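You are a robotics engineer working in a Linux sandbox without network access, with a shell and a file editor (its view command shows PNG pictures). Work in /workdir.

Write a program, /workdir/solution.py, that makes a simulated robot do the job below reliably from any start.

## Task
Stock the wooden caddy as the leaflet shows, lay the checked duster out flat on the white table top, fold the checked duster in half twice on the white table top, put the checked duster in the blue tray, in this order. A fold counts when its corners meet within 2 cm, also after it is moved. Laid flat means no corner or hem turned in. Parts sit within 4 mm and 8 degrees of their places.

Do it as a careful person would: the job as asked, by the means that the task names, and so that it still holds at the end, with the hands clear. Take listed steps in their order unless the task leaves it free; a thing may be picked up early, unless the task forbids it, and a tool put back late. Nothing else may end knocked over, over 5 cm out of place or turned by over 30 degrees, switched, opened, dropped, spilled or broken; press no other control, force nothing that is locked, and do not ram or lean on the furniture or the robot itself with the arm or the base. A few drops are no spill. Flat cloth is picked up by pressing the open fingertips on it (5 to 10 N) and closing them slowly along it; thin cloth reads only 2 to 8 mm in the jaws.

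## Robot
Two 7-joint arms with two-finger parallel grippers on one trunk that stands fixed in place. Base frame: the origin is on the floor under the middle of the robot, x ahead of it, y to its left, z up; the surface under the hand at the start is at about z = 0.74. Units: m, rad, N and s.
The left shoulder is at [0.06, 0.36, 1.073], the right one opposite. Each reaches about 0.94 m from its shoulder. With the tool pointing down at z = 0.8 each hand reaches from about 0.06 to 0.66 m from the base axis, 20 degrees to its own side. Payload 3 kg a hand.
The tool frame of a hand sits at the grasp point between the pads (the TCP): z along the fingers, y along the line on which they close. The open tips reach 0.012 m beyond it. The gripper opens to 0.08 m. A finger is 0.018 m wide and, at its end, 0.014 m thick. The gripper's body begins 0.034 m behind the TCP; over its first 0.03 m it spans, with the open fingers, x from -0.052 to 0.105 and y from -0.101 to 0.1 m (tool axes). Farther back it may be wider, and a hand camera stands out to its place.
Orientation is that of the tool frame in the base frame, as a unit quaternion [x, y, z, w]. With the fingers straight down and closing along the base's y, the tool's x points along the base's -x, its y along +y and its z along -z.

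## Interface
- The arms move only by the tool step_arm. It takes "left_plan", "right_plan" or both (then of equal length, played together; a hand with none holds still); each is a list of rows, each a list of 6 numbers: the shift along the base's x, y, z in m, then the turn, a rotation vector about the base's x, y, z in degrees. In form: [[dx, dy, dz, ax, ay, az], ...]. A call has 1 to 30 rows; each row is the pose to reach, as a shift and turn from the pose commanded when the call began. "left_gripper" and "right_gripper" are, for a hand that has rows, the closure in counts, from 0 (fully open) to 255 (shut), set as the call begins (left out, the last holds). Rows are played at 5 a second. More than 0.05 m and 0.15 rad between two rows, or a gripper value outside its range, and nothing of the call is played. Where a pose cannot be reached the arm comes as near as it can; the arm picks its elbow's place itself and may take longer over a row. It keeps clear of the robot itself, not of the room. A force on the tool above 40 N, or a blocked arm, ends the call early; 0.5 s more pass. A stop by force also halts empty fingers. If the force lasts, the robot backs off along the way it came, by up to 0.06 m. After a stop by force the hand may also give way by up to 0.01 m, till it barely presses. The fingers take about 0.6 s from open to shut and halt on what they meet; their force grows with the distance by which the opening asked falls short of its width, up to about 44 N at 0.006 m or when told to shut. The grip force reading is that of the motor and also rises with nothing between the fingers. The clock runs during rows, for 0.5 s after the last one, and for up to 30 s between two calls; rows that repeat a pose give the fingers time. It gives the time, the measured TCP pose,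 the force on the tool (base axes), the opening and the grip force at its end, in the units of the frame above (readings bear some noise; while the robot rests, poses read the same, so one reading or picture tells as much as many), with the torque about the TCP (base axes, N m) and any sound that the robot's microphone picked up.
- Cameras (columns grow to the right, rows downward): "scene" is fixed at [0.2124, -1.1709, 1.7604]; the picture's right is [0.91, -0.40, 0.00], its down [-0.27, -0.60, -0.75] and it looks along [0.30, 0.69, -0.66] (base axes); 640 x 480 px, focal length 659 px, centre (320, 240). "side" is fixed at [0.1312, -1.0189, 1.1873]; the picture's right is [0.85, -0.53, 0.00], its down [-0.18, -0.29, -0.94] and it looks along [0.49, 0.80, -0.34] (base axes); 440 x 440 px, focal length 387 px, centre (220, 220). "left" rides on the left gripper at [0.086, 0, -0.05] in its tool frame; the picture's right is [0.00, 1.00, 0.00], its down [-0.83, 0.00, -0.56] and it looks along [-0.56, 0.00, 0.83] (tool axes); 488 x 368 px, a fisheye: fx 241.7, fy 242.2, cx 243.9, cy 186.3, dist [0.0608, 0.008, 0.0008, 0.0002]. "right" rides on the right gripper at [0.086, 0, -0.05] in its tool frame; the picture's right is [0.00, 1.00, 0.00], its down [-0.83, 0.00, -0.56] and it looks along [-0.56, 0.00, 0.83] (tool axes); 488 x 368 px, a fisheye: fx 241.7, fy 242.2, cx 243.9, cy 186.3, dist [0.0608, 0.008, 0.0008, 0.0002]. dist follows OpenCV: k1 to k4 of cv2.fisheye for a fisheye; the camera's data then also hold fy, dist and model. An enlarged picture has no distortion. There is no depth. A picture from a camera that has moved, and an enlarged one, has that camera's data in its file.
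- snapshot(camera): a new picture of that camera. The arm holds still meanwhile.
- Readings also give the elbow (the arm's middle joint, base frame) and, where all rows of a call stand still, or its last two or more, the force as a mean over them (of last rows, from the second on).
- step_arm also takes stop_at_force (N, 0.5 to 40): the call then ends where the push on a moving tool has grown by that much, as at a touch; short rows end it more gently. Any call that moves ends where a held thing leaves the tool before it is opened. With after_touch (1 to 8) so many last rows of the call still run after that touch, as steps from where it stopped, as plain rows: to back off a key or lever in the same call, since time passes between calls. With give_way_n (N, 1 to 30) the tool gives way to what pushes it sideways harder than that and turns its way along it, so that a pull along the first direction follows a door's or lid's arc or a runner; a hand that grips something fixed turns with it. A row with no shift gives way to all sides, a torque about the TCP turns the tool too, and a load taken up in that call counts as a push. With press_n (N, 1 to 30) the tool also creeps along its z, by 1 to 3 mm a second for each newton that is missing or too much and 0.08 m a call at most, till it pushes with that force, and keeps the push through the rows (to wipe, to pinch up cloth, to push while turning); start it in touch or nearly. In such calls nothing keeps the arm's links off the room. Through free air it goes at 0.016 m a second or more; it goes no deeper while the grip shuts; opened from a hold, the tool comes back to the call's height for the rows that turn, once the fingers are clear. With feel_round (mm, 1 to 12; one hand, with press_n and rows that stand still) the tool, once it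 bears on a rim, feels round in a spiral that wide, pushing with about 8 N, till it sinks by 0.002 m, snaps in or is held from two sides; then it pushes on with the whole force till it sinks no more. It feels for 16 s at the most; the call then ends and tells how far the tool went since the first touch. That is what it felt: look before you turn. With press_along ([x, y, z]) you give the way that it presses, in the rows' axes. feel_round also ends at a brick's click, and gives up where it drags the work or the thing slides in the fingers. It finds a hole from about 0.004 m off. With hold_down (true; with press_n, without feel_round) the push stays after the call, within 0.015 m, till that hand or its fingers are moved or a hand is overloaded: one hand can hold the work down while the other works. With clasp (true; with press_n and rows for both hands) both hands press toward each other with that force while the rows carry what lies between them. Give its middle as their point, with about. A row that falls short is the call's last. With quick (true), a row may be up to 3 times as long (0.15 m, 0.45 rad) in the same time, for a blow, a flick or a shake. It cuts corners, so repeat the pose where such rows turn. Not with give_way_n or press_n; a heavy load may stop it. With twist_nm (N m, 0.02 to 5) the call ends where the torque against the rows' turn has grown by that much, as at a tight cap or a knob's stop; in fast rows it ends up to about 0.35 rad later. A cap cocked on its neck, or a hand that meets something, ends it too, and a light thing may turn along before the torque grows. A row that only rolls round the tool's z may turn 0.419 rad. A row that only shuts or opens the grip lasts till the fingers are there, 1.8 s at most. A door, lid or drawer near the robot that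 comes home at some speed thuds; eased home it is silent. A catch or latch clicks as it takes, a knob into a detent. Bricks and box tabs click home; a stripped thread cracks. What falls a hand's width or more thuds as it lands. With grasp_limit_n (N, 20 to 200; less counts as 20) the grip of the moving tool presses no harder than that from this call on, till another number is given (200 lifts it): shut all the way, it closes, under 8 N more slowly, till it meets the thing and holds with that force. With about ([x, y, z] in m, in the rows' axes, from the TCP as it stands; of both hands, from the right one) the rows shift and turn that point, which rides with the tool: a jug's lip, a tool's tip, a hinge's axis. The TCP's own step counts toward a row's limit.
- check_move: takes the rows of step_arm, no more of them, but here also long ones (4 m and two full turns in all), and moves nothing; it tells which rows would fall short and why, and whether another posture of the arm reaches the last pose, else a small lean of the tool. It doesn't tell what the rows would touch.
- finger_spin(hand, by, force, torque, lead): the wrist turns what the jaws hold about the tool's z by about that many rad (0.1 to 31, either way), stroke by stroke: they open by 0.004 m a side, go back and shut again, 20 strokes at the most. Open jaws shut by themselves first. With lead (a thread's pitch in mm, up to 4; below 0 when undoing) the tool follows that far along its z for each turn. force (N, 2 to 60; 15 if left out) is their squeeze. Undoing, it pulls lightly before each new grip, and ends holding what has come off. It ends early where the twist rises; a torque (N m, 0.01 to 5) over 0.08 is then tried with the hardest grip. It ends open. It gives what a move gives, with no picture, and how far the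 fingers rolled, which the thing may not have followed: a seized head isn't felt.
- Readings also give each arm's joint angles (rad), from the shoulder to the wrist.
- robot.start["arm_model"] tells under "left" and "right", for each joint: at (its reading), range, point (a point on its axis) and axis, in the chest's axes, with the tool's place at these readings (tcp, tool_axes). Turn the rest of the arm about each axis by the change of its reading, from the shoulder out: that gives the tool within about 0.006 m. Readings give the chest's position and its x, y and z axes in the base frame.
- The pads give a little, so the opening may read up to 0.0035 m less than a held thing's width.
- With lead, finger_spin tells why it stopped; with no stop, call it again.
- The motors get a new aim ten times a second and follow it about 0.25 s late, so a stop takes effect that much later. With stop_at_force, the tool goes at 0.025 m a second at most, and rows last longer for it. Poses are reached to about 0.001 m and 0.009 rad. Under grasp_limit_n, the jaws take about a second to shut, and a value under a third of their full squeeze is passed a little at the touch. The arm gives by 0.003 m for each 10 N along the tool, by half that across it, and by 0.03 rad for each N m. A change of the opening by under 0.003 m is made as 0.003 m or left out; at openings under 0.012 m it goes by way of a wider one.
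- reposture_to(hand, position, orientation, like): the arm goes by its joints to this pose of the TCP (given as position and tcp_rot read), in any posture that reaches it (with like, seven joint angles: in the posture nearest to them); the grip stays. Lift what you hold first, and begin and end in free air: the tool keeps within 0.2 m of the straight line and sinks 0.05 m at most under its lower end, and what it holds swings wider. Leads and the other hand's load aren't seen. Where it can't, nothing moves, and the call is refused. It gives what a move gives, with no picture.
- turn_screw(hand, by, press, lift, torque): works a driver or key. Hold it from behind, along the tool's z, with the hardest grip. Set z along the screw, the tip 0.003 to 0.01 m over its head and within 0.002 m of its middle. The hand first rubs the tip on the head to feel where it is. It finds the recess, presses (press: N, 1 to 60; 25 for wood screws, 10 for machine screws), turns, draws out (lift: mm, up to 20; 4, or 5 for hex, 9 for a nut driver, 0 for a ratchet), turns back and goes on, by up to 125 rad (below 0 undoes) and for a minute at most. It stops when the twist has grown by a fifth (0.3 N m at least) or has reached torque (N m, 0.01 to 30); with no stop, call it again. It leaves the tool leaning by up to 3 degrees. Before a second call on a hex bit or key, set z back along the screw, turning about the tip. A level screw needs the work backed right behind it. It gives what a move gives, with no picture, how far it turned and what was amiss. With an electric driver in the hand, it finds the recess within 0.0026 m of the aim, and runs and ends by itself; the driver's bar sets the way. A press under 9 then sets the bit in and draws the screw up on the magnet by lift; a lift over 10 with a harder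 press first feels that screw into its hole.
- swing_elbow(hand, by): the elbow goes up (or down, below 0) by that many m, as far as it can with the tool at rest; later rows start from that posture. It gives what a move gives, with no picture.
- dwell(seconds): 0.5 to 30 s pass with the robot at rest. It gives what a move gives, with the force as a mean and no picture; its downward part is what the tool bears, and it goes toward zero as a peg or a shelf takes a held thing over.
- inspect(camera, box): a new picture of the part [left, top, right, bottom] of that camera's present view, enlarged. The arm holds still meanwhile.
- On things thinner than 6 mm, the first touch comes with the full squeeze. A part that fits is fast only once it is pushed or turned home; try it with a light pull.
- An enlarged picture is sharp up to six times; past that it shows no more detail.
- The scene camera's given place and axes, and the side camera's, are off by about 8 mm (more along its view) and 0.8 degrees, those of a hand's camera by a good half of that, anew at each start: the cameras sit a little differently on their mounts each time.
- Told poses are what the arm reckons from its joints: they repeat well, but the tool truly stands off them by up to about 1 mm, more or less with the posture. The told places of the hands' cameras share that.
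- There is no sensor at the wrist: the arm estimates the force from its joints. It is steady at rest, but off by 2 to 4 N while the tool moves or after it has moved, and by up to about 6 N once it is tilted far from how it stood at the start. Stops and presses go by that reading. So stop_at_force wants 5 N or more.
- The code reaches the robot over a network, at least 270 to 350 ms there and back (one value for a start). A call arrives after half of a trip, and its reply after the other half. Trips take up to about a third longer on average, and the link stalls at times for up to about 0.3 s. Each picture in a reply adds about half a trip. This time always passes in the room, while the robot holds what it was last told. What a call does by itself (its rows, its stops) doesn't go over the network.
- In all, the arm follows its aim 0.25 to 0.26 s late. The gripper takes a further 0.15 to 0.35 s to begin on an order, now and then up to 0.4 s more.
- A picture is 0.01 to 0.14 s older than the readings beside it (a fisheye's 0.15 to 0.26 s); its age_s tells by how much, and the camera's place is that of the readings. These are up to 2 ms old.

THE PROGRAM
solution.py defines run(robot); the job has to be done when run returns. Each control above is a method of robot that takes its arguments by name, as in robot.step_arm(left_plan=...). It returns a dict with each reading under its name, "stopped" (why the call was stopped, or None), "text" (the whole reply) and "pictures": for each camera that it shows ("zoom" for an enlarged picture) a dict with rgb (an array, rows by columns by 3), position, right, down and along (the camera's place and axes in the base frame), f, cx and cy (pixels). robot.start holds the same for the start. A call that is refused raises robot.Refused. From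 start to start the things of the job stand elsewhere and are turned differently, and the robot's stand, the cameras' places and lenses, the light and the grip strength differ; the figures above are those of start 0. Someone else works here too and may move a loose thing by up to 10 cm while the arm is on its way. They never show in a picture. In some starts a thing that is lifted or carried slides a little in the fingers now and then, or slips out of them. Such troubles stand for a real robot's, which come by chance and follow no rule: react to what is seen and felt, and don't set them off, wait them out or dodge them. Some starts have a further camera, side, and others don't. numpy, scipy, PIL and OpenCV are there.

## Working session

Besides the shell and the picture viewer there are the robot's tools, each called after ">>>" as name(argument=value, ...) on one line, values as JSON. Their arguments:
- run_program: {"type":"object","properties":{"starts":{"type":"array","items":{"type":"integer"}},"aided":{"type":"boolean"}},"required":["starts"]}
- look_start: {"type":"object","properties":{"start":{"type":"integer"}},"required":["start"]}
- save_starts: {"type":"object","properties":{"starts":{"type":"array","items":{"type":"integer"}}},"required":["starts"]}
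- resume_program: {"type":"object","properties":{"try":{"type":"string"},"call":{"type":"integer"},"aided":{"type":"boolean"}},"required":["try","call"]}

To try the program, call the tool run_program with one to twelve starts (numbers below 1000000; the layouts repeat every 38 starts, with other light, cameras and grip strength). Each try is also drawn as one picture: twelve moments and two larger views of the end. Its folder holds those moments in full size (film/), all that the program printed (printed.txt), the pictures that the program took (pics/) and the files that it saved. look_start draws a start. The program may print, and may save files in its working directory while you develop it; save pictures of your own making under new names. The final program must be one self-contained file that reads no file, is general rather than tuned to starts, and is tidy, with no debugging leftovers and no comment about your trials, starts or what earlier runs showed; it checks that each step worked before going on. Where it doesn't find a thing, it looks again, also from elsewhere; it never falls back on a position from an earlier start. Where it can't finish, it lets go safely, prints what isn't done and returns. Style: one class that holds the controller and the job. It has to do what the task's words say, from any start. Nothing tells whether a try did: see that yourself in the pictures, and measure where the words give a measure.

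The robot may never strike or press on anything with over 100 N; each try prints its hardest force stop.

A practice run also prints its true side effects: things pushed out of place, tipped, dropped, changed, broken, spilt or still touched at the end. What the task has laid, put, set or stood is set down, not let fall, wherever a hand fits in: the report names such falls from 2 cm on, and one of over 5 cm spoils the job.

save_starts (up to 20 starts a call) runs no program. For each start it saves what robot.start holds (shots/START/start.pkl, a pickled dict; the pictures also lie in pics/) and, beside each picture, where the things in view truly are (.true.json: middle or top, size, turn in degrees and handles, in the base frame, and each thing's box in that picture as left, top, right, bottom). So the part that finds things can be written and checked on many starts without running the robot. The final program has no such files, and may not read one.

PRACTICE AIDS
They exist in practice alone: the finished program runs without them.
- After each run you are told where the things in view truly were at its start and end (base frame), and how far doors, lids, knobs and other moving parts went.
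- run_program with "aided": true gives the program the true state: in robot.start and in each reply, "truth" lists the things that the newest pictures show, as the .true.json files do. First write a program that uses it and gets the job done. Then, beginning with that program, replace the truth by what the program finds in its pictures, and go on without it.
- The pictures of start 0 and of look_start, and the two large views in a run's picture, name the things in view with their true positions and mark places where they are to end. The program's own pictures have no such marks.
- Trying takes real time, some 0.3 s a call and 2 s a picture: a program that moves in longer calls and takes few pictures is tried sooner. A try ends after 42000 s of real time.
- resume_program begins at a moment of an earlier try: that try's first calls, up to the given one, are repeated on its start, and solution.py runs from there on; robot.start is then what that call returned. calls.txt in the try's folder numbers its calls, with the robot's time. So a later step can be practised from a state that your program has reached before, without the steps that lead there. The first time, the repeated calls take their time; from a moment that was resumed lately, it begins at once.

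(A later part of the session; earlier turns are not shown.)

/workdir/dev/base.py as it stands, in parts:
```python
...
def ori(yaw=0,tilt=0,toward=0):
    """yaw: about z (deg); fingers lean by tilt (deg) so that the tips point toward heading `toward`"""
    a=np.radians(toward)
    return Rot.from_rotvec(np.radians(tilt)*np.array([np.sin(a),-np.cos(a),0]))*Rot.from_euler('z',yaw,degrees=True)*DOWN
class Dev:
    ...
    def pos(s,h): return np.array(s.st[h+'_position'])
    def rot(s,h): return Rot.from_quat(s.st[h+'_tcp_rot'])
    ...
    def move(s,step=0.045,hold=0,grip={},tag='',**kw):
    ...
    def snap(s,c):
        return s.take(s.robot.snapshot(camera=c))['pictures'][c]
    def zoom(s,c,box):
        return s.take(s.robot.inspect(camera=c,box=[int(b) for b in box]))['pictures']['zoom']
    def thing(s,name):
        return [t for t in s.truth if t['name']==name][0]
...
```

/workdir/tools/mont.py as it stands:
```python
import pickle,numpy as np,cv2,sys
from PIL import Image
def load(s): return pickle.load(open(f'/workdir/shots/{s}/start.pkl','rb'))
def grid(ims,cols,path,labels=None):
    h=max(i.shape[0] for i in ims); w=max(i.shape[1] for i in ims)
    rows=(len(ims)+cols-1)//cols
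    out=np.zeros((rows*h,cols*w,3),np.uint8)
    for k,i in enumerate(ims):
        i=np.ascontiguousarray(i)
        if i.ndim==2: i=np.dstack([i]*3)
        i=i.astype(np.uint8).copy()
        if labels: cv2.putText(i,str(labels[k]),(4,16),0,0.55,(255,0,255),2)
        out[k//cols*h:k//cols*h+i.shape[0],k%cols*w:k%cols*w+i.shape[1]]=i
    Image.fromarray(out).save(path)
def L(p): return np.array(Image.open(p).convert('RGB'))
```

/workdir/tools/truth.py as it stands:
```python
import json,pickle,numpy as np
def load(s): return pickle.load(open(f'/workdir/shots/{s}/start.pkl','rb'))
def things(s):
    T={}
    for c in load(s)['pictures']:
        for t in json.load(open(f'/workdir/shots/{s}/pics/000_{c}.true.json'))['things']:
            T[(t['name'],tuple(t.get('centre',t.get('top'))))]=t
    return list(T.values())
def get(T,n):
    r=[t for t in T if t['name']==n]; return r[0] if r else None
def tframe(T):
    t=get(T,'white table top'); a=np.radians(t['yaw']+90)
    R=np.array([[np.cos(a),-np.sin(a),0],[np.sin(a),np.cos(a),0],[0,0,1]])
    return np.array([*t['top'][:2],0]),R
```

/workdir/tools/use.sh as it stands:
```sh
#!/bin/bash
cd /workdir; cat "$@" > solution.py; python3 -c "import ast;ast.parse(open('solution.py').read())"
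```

View /workdir/view/a.png

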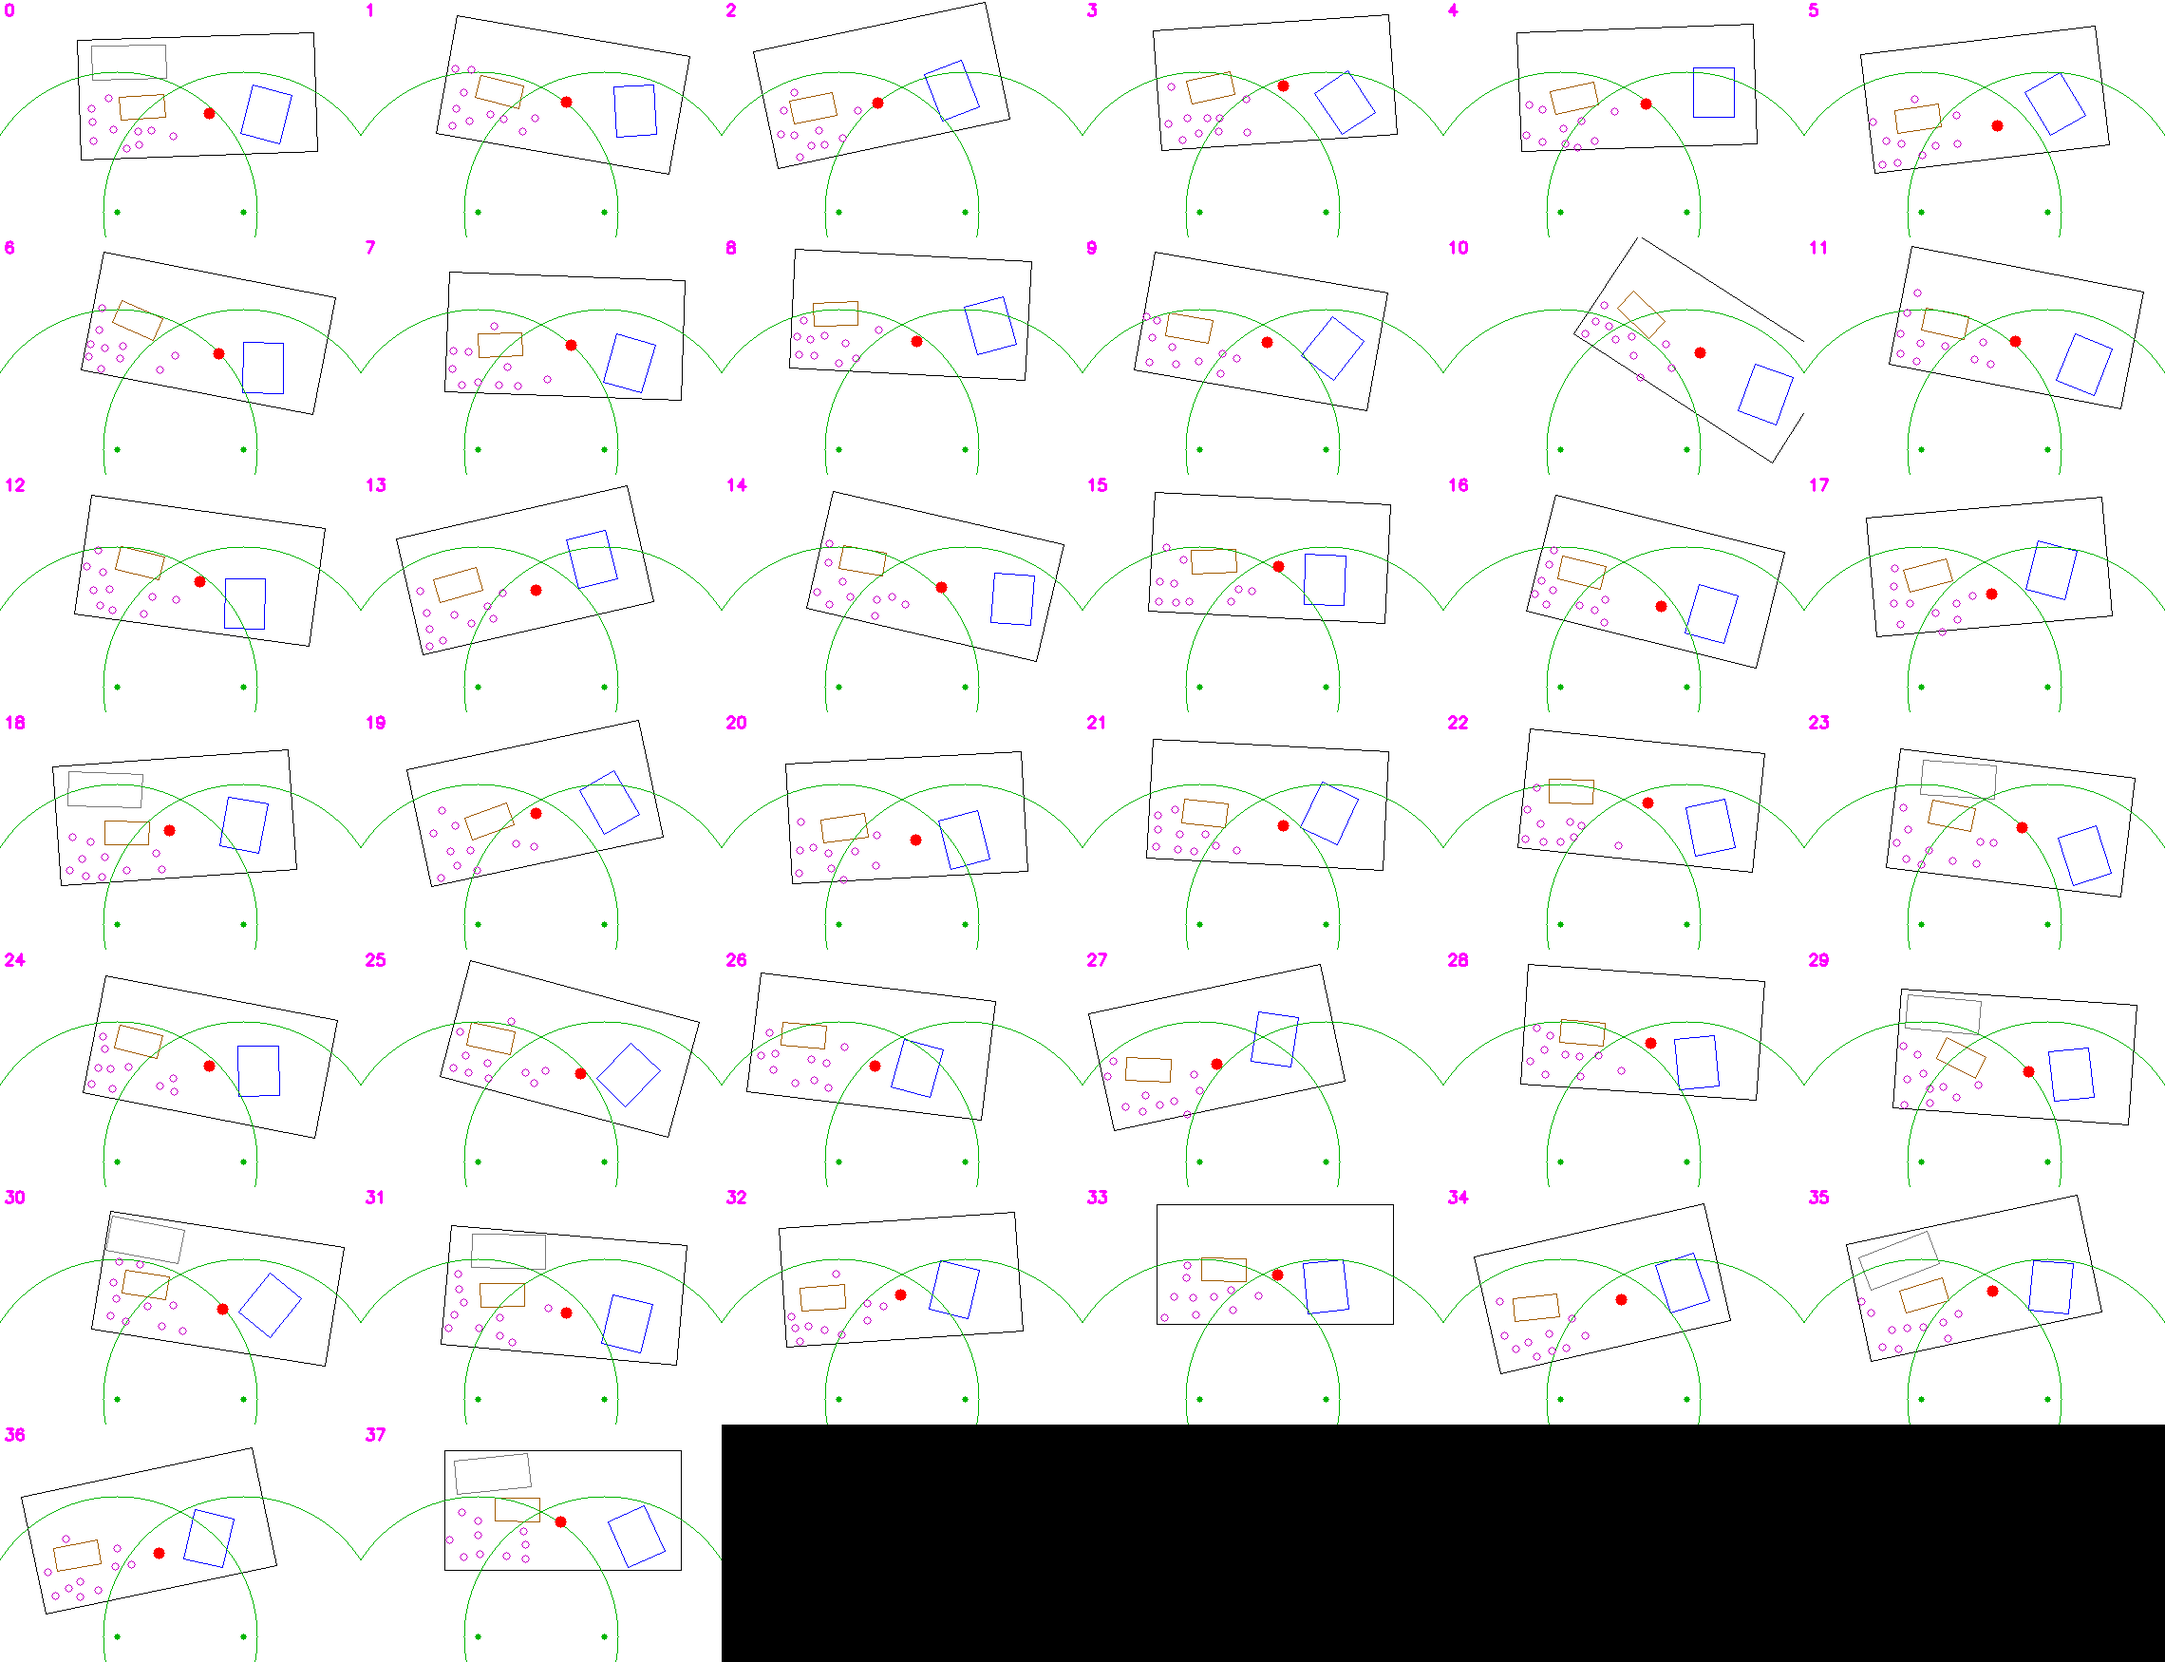

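```bash
cd /workdir; cat > dev/cam.py <<'E'
def project(cam, pts):
    d = np.asarray(pts, float) - cam['position']
    x, y, z = d @ cam['right'], d @ cam['down'], d @ cam['along']
    if 'dist' in cam:
        r = np.maximum(np.hypot(x, y), 1e-9); t = np.arctan2(r, z); k = cam['dist']; t2 = t * t
        s = t * (1 + t2 * (k[0] + t2 * (k[1] + t2 * (k[2] + t2 * k[3])))) / r
    else:
        s = 1 / np.maximum(z, 1e-6)
    return np.stack([cam['cx'] + cam['f'] * x * s, cam['cy'] + cam.get('fy', cam['f']) * y * s], -1)
def ortho(cam, origin, ex, ey, shape, step):
    j, i = np.meshgrid(np.arange(shape[1]), np.arange(shape[0]))
    P = np.asarray(origin) + step * (j[..., None] * np.asarray(ex) + i[..., None] * np.asarray(ey))
    uv = project(cam, P).astype(np.float32)
    return cv2.remap(cam['rgb'], uv[..., 0], uv[..., 1], cv2.INTER_LINEAR)
E
python3 - <<'E'
import sys; sys.path.insert(0,'tools')
from truth import *
import cv2
from mont import grid
exec(open('dev/cam.py').read())
ims=[]
for s in range(38):
    o,R=tframe(things(s));c=load(s)['pictures']['left']
    im=ortho(c,o+R@[0.0,0.95,0.0],-R[:,1],-R[:,0],(250,200),0.0025)
    im=np.clip(im*1.8,0,255).astype(np.uint8)
    for y in (0.6725,0.7725):
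        x=int((0.95-y)/0.0025);im[::6,x]=(255,0,0)
    ims.append(im)
grid(ims,10,'view/a.png',list(range(38)))
E
```

```text
(no output)
```

View /workdir/view/a.png

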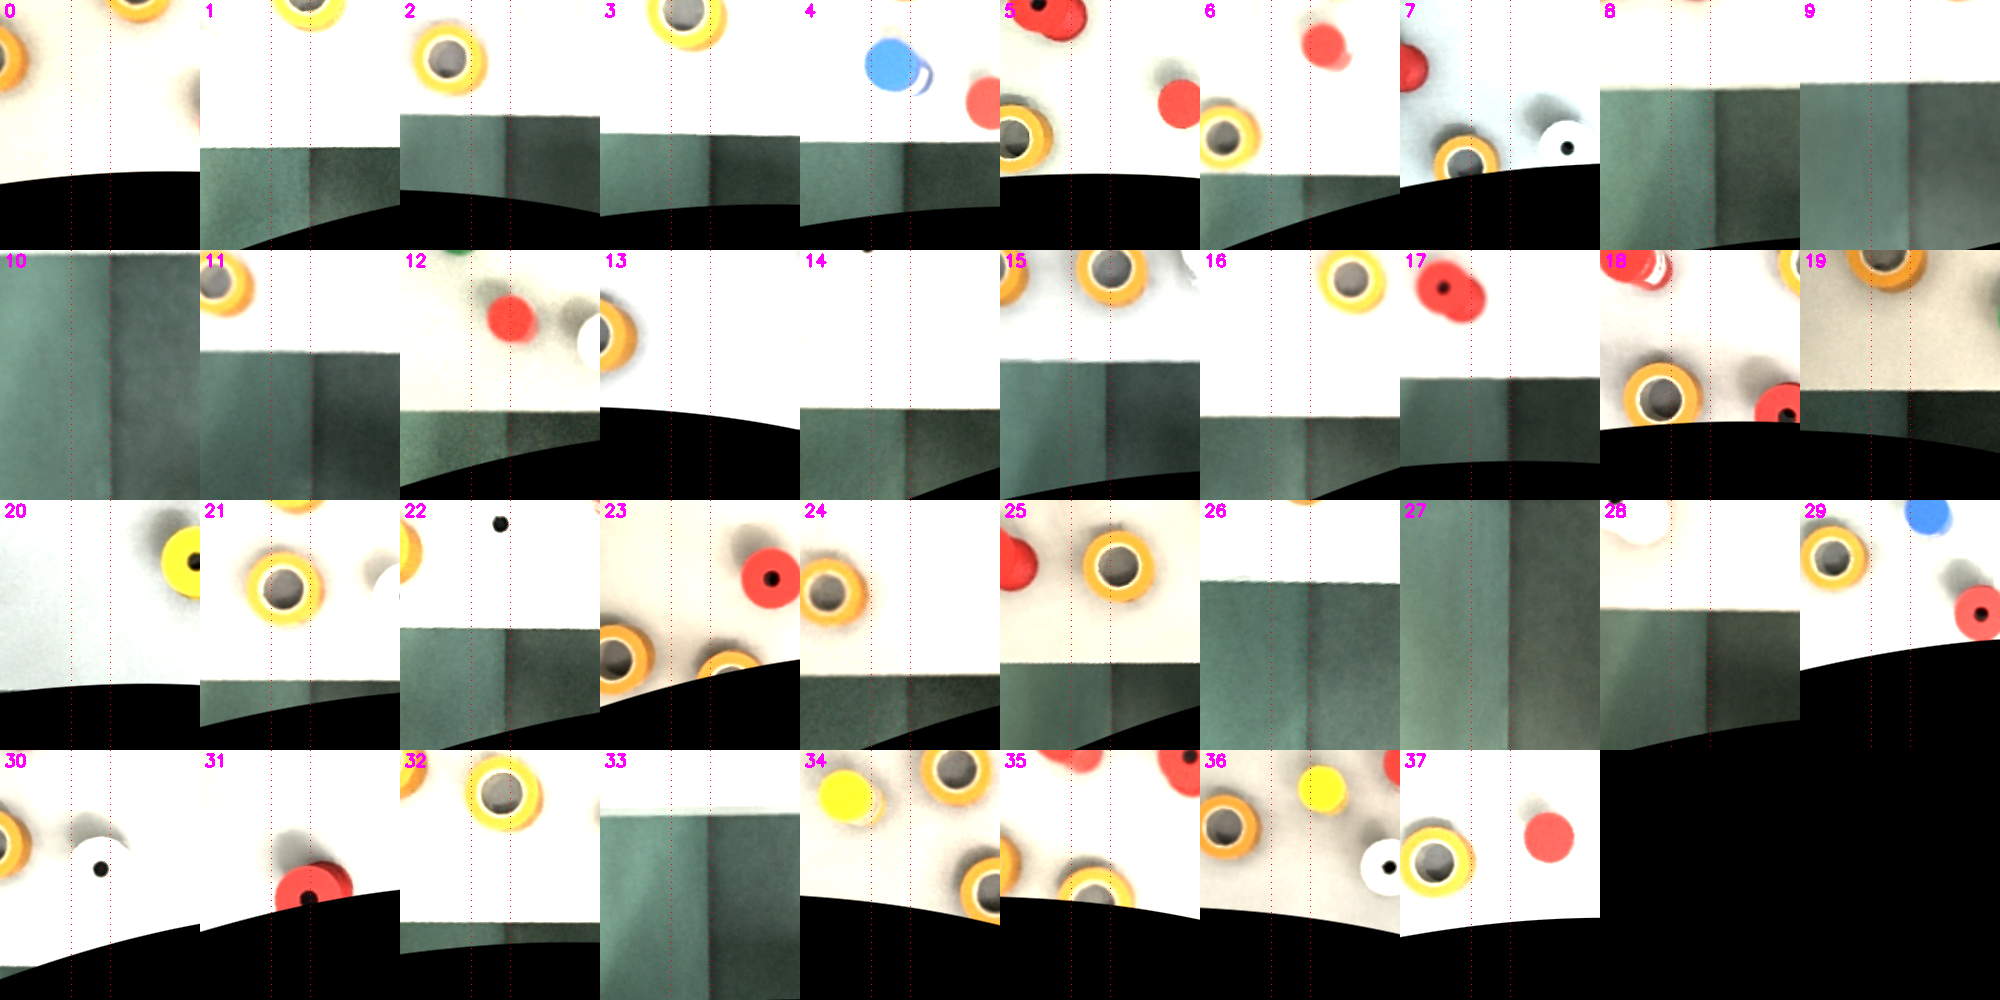

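```bash
cd /workdir; python3 - <<'E'
import sys; sys.path.insert(0,'tools')
from truth import *
out=[]
for s in range(38):
    T=things(s);o,R=tframe(T);f=lambda p:(R.T@(np.array([*p[:2],0])-o))[:2]
    for t in T:
        if any(w in t['name'] for w in ('spool','pot','roll')):
            q=f(t['centre']); 
            if q[1]>0.625: out.append((round(0.6725-q[1],3),s,t['name'].split()[0][:3]+t['name'].split()[-1],round(q[0],2)))
print(' '.join(f'{d}:s{s},{n},{x}' for d,s,n,x in sorted(out)))
E
cat > dev/e3.py <<'E'
def run(robot):
    s=Dev(robot)
    t=s.thing('white table top'); a=t['yaw']+90; c=np.array(t['top']); Rz=Rot.from_euler('z',a,degrees=True)
    P=lambda x,y,z: Rz.apply([x,y,0])+[c[0],c[1],z]
    R=ori(a+90,45,a+90)
    s.move(left=[(P(-0.15,0.45,1.05),ori(a+90)),(P(-0.15,0.55,1.0),R)],grip={'left':255})
    R=ori(a+90,70,a+90)
    r=s.move(left=[(P(-0.15,0.62,1.0),R)]); print(r['text'].split('t: ')[0])
    r=s.move(left=[(P(-0.15,0.72,1.0),R)],stop_at_force=6); print(r['text'].split('t: ')[0])
    print('tcp in table frame',Rz.inv().apply(s.pos('left')-c),Rz.inv().apply(s.rot('left').apply([0,0,1])))
    s.move(left=[(P(-0.15,0.5,1.05),R)],grip={'left':0})
    s.move(left=[((0.5,0.2,1.05),ori(0))],right=[((0.5,-0.2,1.08),ori(0))])
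    s.move(left=[((0.5,0.17,1.0),ori(0))],right=[((0.5,-0.15,1.13),ori(90,55,90))])
    s.snap('right'); s.zoom('right',[144,90,344,290])
    s.move(left=[((0.5,0.17,1.0),ori(-90))]); s.zoom('right',[144,90,344,290])
    s.move(left=[((0.5,0.17,1.0),ori(0)),((0.5,0.17,1.0),ori(90))]); s.zoom('right',[144,90,344,290])
    print(s.st['left_joint angles'])
E
tools/use.sh dev/base.py dev/e3.py
```

```text
0.016:s9,grespool,-0.03 0.017:s35,yelpot,0.0 0.019:s16,ambroll,-0.24 0.024:s6,ambroll,-0.19 0.025:s5,yelpot,-0.05 0.028:s37,redspool,-0.17 0.029:s12,ambroll,-0.07 0.03:s27,redspool,-0.03 0.031:s22,ambroll,-0.12 0.032:s4,ambroll,-0.25 0.032:s6,yelpot,-0.26 0.032:s31,yelpot,-0.25 0.033:s11,ambroll,-0.16 0.034:s29,yelpot,0.01 0.036:s7,redspool,-0.21 0.037:s8,ambroll,-0.16 0.037:s32,yelpot,-0.17 0.038:s14,ambroll,-0.24 0.04:s7,ambroll,-0.11 0.04:s22,yelpot,-0.29 0.04:s23,grespool,-0.19 0.04:s24,blupot,-0.28 0.041:s16,ambroll,-0.15 0.042:s1,yelpot,0.04 0.042:s20,whispool,-0.28 0.043:s33,redpot,-0.3 0.044:s14,yelpot,0.04 0.047:s11,ambroll,-0.04 0.047:s13,whispool,-0.3 0.047:s28,ambroll,-0.21
```

>>> run_program(starts=[9,35], aided=true)

```text
start 9: the program ran to its end; ended at 31 s after 12 calls; force stops 0; side effects: none; picture: runs/007_start9/film.png
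truly, at the start (base frame, m): wooden caddy middle [0.754, 0.421, 0.78], turned -100.0 degrees; white sleeving spool middle [0.493, 0.24, 0.762], turned 59.0 degrees; red sleeving spool middle [0.796, 0.601, 0.762], turned -95.0 degrees; yellow sleeving spool middle [0.563, 0.366, 0.762], turned -11.0 degrees; green sleeving spool middle [0.821, 0.662, 0.762], turned 83.0 degrees; blue terminal pot middle [0.582, 0.149, 0.764], turned -54.0 degrees; red terminal pot middle [0.607, 0.231, 0.764], turned -29.0 degrees; yellow terminal pot middle [0.646, 0.518, 0.764], turned -71.0 degrees; amber tape roll middle [0.547, 0.494, 0.749], turned 128.0 degrees; amber tape roll middle [0.699, 0.629, 0.749], turned 83.0 degrees; amber tape roll middle [0.559, 0.646, 0.749], turned 144.0 degrees; checked duster middle [0.671, -0.024, 0.767], its own corners [[0.57, 0.008, 0.741], [0.669, -0.025, 0.741], [0.791, -0.048, 0.741], [0.625, -0.053, 0.761]], 16% lying open; white table top top [0.734, 0.011, 0.74], turned -100.0 degrees; tray top [0.637, -0.398, 0.744], turned -128.0 degrees
truly, at the end (base frame, m): wooden caddy middle [0.754, 0.421, 0.78], turned -100.0 degrees; white sleeving spool middle [0.493, 0.24, 0.762], turned 59.0 degrees; red sleeving spool middle [0.796, 0.601, 0.762], turned -95.0 degrees; yellow sleeving spool middle [0.563, 0.366, 0.762], turned -11.0 degrees; green sleeving spool middle [0.821, 0.662, 0.762], turned 83.0 degrees; blue terminal pot middle [0.582, 0.149, 0.764], turned -54.0 degrees; red terminal pot middle [0.607, 0.231, 0.764], turned -29.0 degrees; yellow terminal pot middle [0.646, 0.518, 0.764], turned -71.0 degrees; amber tape roll middle [0.547, 0.494, 0.749], turned 128.0 degrees; amber tape roll middle [0.699, 0.629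, 0.749], turned 83.0 degrees; amber tape roll middle [0.559, 0.646, 0.749], turned 144.0 degrees; checked duster middle [0.671, -0.024, 0.767], its own corners [[0.57, 0.008, 0.741], [0.669, -0.025, 0.741], [0.791, -0.048, 0.741], [0.625, -0.053, 0.761]], 16% lying open; white table top top [0.734, 0.011, 0.74], turned -100.0 degrees; tray top [0.637, -0.398, 0.744], turned -128.0 degrees
   4.1/    4  l p[0.6825, 0.5785, 1.0005] f[1.5, -1.1, 1.0] w0.0 g18.8 r p[0.4819, -0.0537, 1.0417] f[-0.5, 0.3, 0.4] w0.08 g0.0 None
   6.8/    6  l p[0.6925, 0.6489, 0.9994] f[2.1, -0.7, 3.0] w0.0 g18.7 r p[0.4818, -0.0537, 1.0417] f[0.0, -0.5, 0.7] w0.08 g0.1 None

  10.1/   10  l p[0.702, 0.6986, 0.9996] f[0.7, -1.8, 2.7] w0.0 g19.0 r p[0.4818, -0.0538, 1.0418] f[0.5, -0.7, -0.3] w0.08 g0.1 stopped in row 2 (left hand): the force on the tool changed by as much as was asked; the commanded pose now lies on the row's line, as far along as the tool got

tcp in table frame [-0.15091434  0.67159707  0.2596    ] [-1.50370169e-05  9.40964044e-01 -3.38506526e-01]
  12.0/   11  l p[0.6736, 0.5296, 1.0501] f[-0.6, 0.1, 3.0] w0.08 g0.0 r p[0.4817, -0.0541, 1.0418] f[-0.3, 0.1, 0.1] w0.08 g0.1 None
  15.6/   15  l p[0.4998, 0.1993, 1.05] f[1.1, 1.0, -0.3] w0.08 g0.0 r p[0.5004, -0.1997, 1.0804] f[1.1, -0.3, 0.3] w0.08 g0.0 None
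  19.1/   19  l p[0.5007, 0.171, 0.9998] f[1.3, -0.9, -1.0] w0.08 g0.1 r p[0.4997, -0.1502, 1.1297] f[0.8, -0.7, 0.6] w0.08 g0.0 None
  24.1/   25  l p[0.4996, 0.1689, 1.0006] f[0.3, 0.4, -0.4] w0.08 g0.1 r p[0.4996, -0.15, 1.1297] f[-0.1, -0.9, -1.0] w0.08 g0.1 None
  30.3/   30  l p[0.5, 0.17, 1.0001] f[0.6, -1.7, -0.3] w0.08 g0.0 r p[0.4994, -0.1502, 1.1297] f[-0.9, -0.8, -2.0] w0.08 g0.1 None
[2.054, 0.775, -1.763, 2.337, 0.85, 1.155, 1.37]

start 35: the program ran to its end; ended at 31 s after 12 calls; force stops 1, the hardest at 40 N; side effects: none; picture: runs/007_start35/film.png
truly, at the start (base frame, m): wooden caddy middle [0.653, 0.343, 0.78], turned 107.0 degrees; white sleeving spool middle [0.554, 0.648, 0.762], turned -8.0 degrees; red sleeving spool middle [0.465, 0.441, 0.762], turned 138.0 degrees; yellow sleeving spool middle [0.55, 0.151, 0.762], turned 105.0 degrees; green sleeving spool middle [0.498, 0.235, 0.762], turned -121.0 degrees; blue terminal pot middle [0.41, 0.207, 0.764], turned 93.0 degrees; red terminal pot middle [0.459, 0.528, 0.764], turned 160.0 degrees; yellow terminal pot middle [0.619, 0.702, 0.764], turned -175.0 degrees; amber tape roll middle [0.348, 0.489, 0.749], turned -72.0 degrees; amber tape roll middle [0.474, 0.35, 0.749], turned 85.0 degrees; amber tape roll middle [0.358, 0.581, 0.749], turned 163.0 degrees; checked duster middle [0.681, -0.048, 0.768], its own corners [[0.563, -0.006, 0.749], [0.667, -0.053, 0.741], [0.786, -0.074, 0.741], [0.629, -0.118, 0.746]], 17% lying open; white table top top [0.752, 0.06, 0.74], turned -78.0 degrees; tray top [0.701, -0.379, 0.744], turned -95.0 degrees; caddy leaflet middle [0.851, 0.487, 0.873], turned -69.0 degrees
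truly, at the end (base frame, m): wooden caddy middle [0.653, 0.343, 0.78], turned 107.0 degrees; white sleeving spool middle [0.554, 0.648, 0.762], turned -8.0 degrees; red sleeving spool middle [0.465, 0.441, 0.762], turned 138.0 degrees; yellow sleeving spool middle [0.55, 0.151, 0.762], turned 105.0 degrees; green sleeving spool middle [0.498, 0.235, 0.762], turned -121.0 degrees; blue terminal pot middle [0.41, 0.207, 0.764], turned 93.0 degrees; red terminal pot middle [0.459, 0.528, 0.764], turned 160.0 degrees; yellow terminal pot middle [0.619, 0.702, 0.764], turned -175.0 degrees; amber tape roll middle [0.348, 0.489, 0.749], turned -72.0 degrees; amber tape roll middle [0.474, 0.35, 0.749], turned 85.0 degrees; amber tape roll middle [0.358, 0.581, 0.749], turned 163.0 degrees; checked duster middle [0.681, -0.048, 0.768], its own corners [[0.563, -0.006, 0.749], [0.667, -0.053, 0.741], [0.786, -0.074, 0.741], [0.629, -0.118, 0.746]], 17% lying open; white table top top [0.752, 0.06, 0.74], turned -78.0 degrees; tray top [0.701, -0.379, 0.744], turned -95.0 degrees
   5.0/    5  l p[0.4912, 0.5667, 0.9998] f[-0.9, 0.5, 1.2] w0.0 g20.7 r p[0.4852, -0.0227, 1.0885] f[0.0, 0.2, -0.7] w0.0799 g0.1 None
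   6.8/    7  l p[0.4764, 0.6353, 1.0007] f[-0.7, -0.3, 2.2] w0.0 g21.1 r p[0.4852, -0.0228, 1.0886] f[-0.6, 0.2, 0.2] w0.0799 g0.0 None

  10.0/   10  l p[0.4653, 0.6853, 1.0002] f[-0.1, -0.1, 2.6] w0.0 g21.0 r p[0.4851, -0.0226, 1.0885] f[-0.1, 0.8, -0.3] w0.0799 g0.0 stopped in row 2 (left hand): the force on the tool passed its limit at 40 N (the readings are from after the stop); the commanded pose is now the measured one

tcp in table frame [-0.15042774  0.67124398  0.2602    ] [ 0.00138746  0.94017801 -0.34068075]
  11.8/   11  l p[0.5006, 0.5184, 1.0496] f[-0.5, 0.7, 2.2] w0.0799 g0.1 r p[0.4848, -0.0226, 1.0884] f[0.6, 0.9, -1.1] w0.0799 g0.1 None
  15.9/   15  l p[0.5, 0.1996, 1.0512] f[0.5, 0.7, -0.3] w0.0799 g0.0 r p[0.4995, -0.2008, 1.0807] f[0.6, 0.9, -0.2] w0.0799 g0.1 None
  19.4/   18  l p[0.4999, 0.1703, 0.9995] f[-0.7, 1.8, 0.7] w0.0799 g0.1 r p[0.5, -0.1485, 1.1293] f[-2.4, 0.5, -1.3] w0.0799 g0.1 None
  23.8/   24  l p[0.5003, 0.1699, 1.0] f[-0.9, 0.9, -0.3] w0.0799 g0.0 r p[0.5005, -0.1493, 1.1301] f[-2.3, 0.8, -1.3] w0.0799 g0.0 None
  30.0/   31  l p[0.5002, 0.1704, 0.9997] f[-0.4, 1.5, 0.0] w0.0799 g0.0 r p[0.5005, -0.1493, 1.1301] f[-2.5, 0.7, -1.6] w0.0799 g0.0 None
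[-0.539, -0.185, 0.935, 2.391, 0.194, 0.871, 1.843]
```

```bash
cd /workdir; cat >> tools/mont.py <<'E'
import json
def cam(path):
    c=json.load(open(path[:-4]+'.json'))
    c={k:(np.array(v) if isinstance(v,list) else v) for k,v in c.items()}; c['rgb']=L(path); return c
E
python3 - <<'E'
import sys,glob; sys.path.insert(0,'tools')
from mont import *
exec(open('dev/cam.py').read())
fs=sorted(glob.glob('runs/007_start9/pics/*zoom.png'))
ims=[]
for f in fs:
    c=cam(f)
    im=ortho(c,[0.5-0.16,0.17,1.0+0.26],[1,0,0],[0,0,-1],(600,640),0.0005)
    for k in range(0,640,40): im[::4,k]=(255,0,0)
    for k in range(0,600,40): im[k,::4]=(255,0,0)
    im[520,:]=(0,0,255); im[:,320]=(0,0,255)
    ims.append(im); print(c['position'])
grid(ims,3,'view/a.png')
E
```

```text
[ 0.4992 -0.2409  1.0887]
[ 0.4993 -0.2407  1.0886]
[ 0.4992 -0.2408  1.0887]
```

View /workdir/view/a.png

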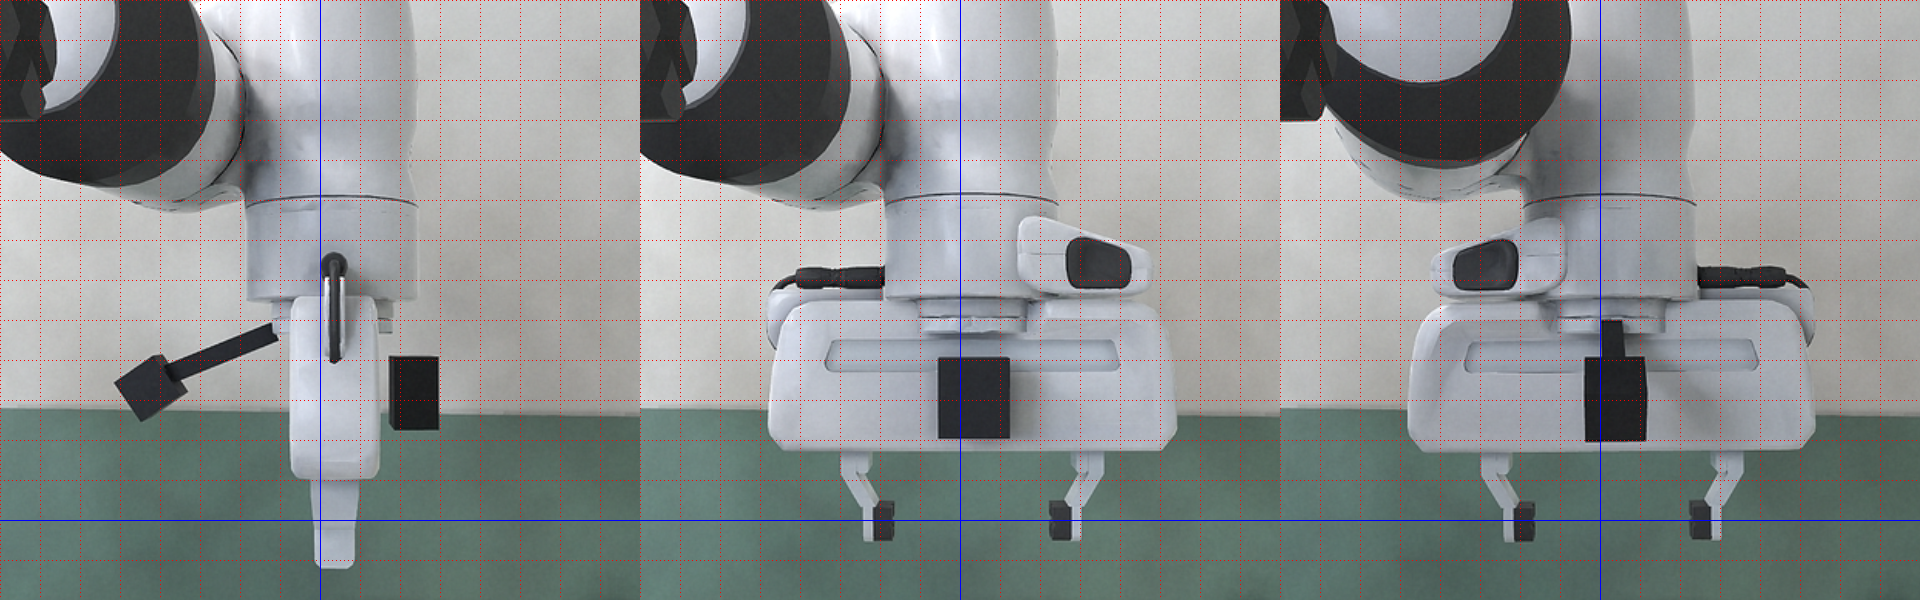

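```bash
cd /workdir; cat > dev/kin.py <<'E'
def turn(axis, angle):
    x, y, z = axis
    k = np.array([[0, -z, y], [z, 0, -x], [-y, x, 0]])
    a = np.asarray(angle)[..., None, None]
    return np.eye(3) + np.sin(a) * k + (1 - np.cos(a)) * (k @ k)
class Arm:
    def __init__(s, start, hand):
        m = start['arm_model'][hand]
        A = np.array(start['chest axes']).T; o = np.array(start['chest position'])
        s.at = np.array(m['at']); s.lo, s.hi = np.array(m['range']).T
        s.P = np.array(m['point']) @ A.T + o
        s.W = np.array(m['axis']) @ A.T; s.W /= np.linalg.norm(s.W, axis=1)[:, None]
        s.tcp = A @ m['tcp'] + o; s.R = A @ np.array(m['tool_axes']).T
        P, W = s.P, s.W
        up = (P[2] - P[1]) / np.linalg.norm(P[2] - P[1])
        fore = W[4] * np.sign(W[4] @ (P[4] - P[3]))
        z = s.R[:, 2]; hub = s.tcp + z * ((P[5] - s.tcp) @ z)
        B = []
        for a in (-0.075, 0, 0.075): B.append((1, P[1] + a * W[1], 0.06))
        for a in (0.1, 0.17, 0.24): B.append((2, P[1] + a * up, 0.06))
        for a in (-0.06, 0, 0.06): B.append((3, P[3] + a * W[3], 0.057))
        for a in (0.31, 0.26, 0.21): B.append((4, P[4] - a * fore, 0.058))
        for a, b, r in ((0.17, 0.045, 0.05), (0.12, 0.075, 0.038), (0.07, 0.085, 0.038), (0, 0.08, 0.052), (0, 0.04, 0.05)):
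            B.append((4, P[4] - a * fore - b * W[5], r))
        B.append((5, P[5] + 0.005 * W[5], 0.05))
        for a in (-0.035, 0, 0.04): B.append((5, hub + a * z, 0.047))
        B.append((6, hub + 0.075 * z, 0.046))
        s.link = np.array([b[0] for b in B]); s.ball = np.array([b[1] for b in B]); s.radius = np.array([b[2] for b in B])
    def chain(s, q):
        q = np.atleast_2d(q); n = len(q)
        R = np.broadcast_to(np.eye(3), (n, 3, 3)); t = np.zeros((n, 3)); Rs, ts = [], []
        for i in range(7):
            Ri = turn(s.W[i], q[:, i] - s.at[i])
            t = t + np.einsum('nij,nj->ni', R, s.P[i] - Ri @ s.P[i]); R = R @ Ri
            Rs.append(R); ts.append(t)
        return np.stack(Rs, 1), np.stack(ts, 1)
    def fk(s, q):
        R, t = s.chain(q)
        return R[:, 6] @ s.tcp + t[:, 6], R[:, 6] @ s.R
    def balls(s, q):
        R, t = s.chain(q)
        return np.einsum('nkij,kj->nki', R[:, s.link], s.ball) + t[:, s.link]
E
python3 - <<'E'
import sys,glob; sys.path.insert(0,'tools')
from mont import *
exec(open('dev/cam.py').read());exec(open('dev/kin.py').read())
ims=[]
for s,cn in [(18,'scene'),(25,'scene'),(16,'scene'),(7,'scene'),(20,'side'),(8,'side')]:
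    d=load(s);c=d['pictures'][cn];im=c['rgb'].copy()
    for h in('left','right'):
        a=Arm(d,h);B=a.balls(d[h+'_joint angles'])[0]
        for b,r in zip(B,a.radius):
            uv=project(c,b);z=(b-c['position'])@c['along']
            if z>0.1: cv2.circle(im,tuple(int(v) for v in uv),int(c['f']*r/z),(255,0,0) if h=='left' else (0,0,255),1)
    ims.append(im)
grid(ims,3,'view/a.png')
E
```

```text
(no output)
```

View /workdir/view/a.png

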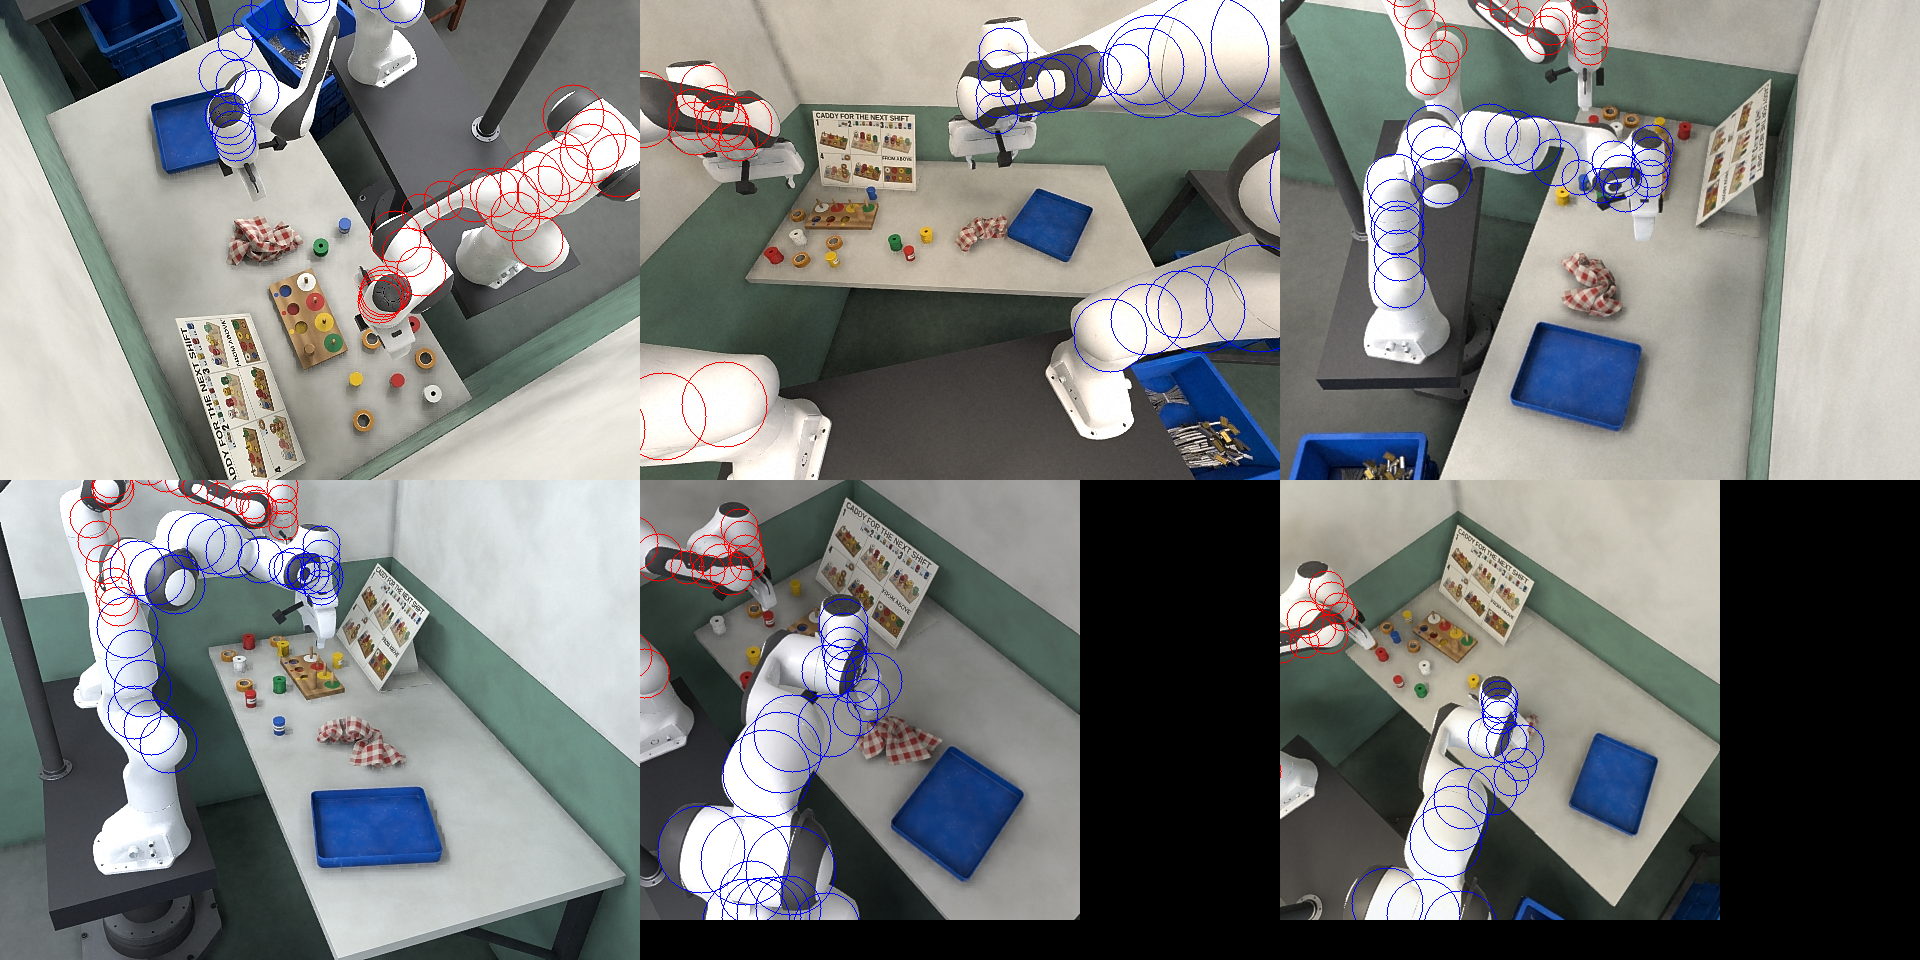

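```bash
cd /workdir; sed -i 's/P\[4\] - a \* fore - b \* W\[5\]/P[4] - a * fore - side * b * W[5]/; s/B.append((5, P\[5\] + 0.005 \* W\[5\], 0.05))/B.append((5, P[5] + side * 0.005 * W[5], 0.05))/; s/        P, W = s.P, s.W/        P, W = s.P, s.W; side = 1 if hand == "left" else -1/' dev/kin.py
cat > dev/e4.py <<'E'
def run(robot):
    s=Dev(robot); data=[]
    def go(p,R,h='left'):
        q0=s.st[h+'_joint angles'];p0=s.pos(h);R0=s.rot(h)
        r=s.move(**{h:(p,R)}); data.append((h,q0,p0,R0.as_quat(),p,R.as_quat(),s.st[h+'_joint angles'],r['stopped'],s.pos(h),s.rot(h).as_quat()))
        ex=[l for l in r['text'].split('\n') if not l.startswith(('left_','right_','t:','chest','left joints','right joints'))]
        if ex: print(ex,[k for k in r if not k.startswith(('left_','right_','chest'))])
    def chk(p,R,h='left'):
        r=robot.check_move(**{h+'_plan':[[float(v) for v in list(np.array(p)-s.pos(h))+list((R*s.rot(h).inv()).as_rotvec(degrees=True))]]})
        print(p,{k:v for k,v in r.items() if k not in('truth','pictures')})
    go((0.6,0.3,0.95),ori())
    for x in (0.84,0.85,0.86,0.87): chk((x,0.36,0.78),ori())
    for x in (0.93,0.94,0.95,0.96): chk((x,0.36,0.78),ori(0,48,0))
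    chk((0.6,0.3,0.95),ori(170)); chk((0.6,0.3,0.95),ori(-170))
    chk((0.6,-0.05,1.05),ori(0))
    go((0.6,-0.5,1.05),ori(),'right')
    go((0.7,0.1,0.9),ori()); go((0.7,0.1,0.9),ori(-90)); go((0.7,0.1,0.9),ori(-170)); go((0.55,0.4,0.9),ori(-170)); go((0.55,0.4,0.9),ori(-90))
    go((0.55,0.5,0.9),ori(90-179)); go((0.55,0.4,0.9),ori(0)); go((0.55,0.5,0.9),ori(70,30,80)); go((0.4,0.45,0.9),ori(70,30,80)); go((0.4,0.3,1.1),ori())
    go((0.7,0.0,0.9),ori(-30,20,-30)); go((0.78,-0.1,0.9),ori(-30,30,-30)); go((0.83,-0.15,0.9),ori(-30,30,-30)); go((0.5,0.1,1.2),ori(-30,0,-30)); go((0.5,0.3,0.95),ori())
    r=robot.swing_elbow(hand='left',by=0.1); print(r['text'])
    pickle.dump((robot.start,data),open('moves.pkl','wb'))
E
tools/use.sh dev/base.py dev/e4.py
```

```text
(no output)
```

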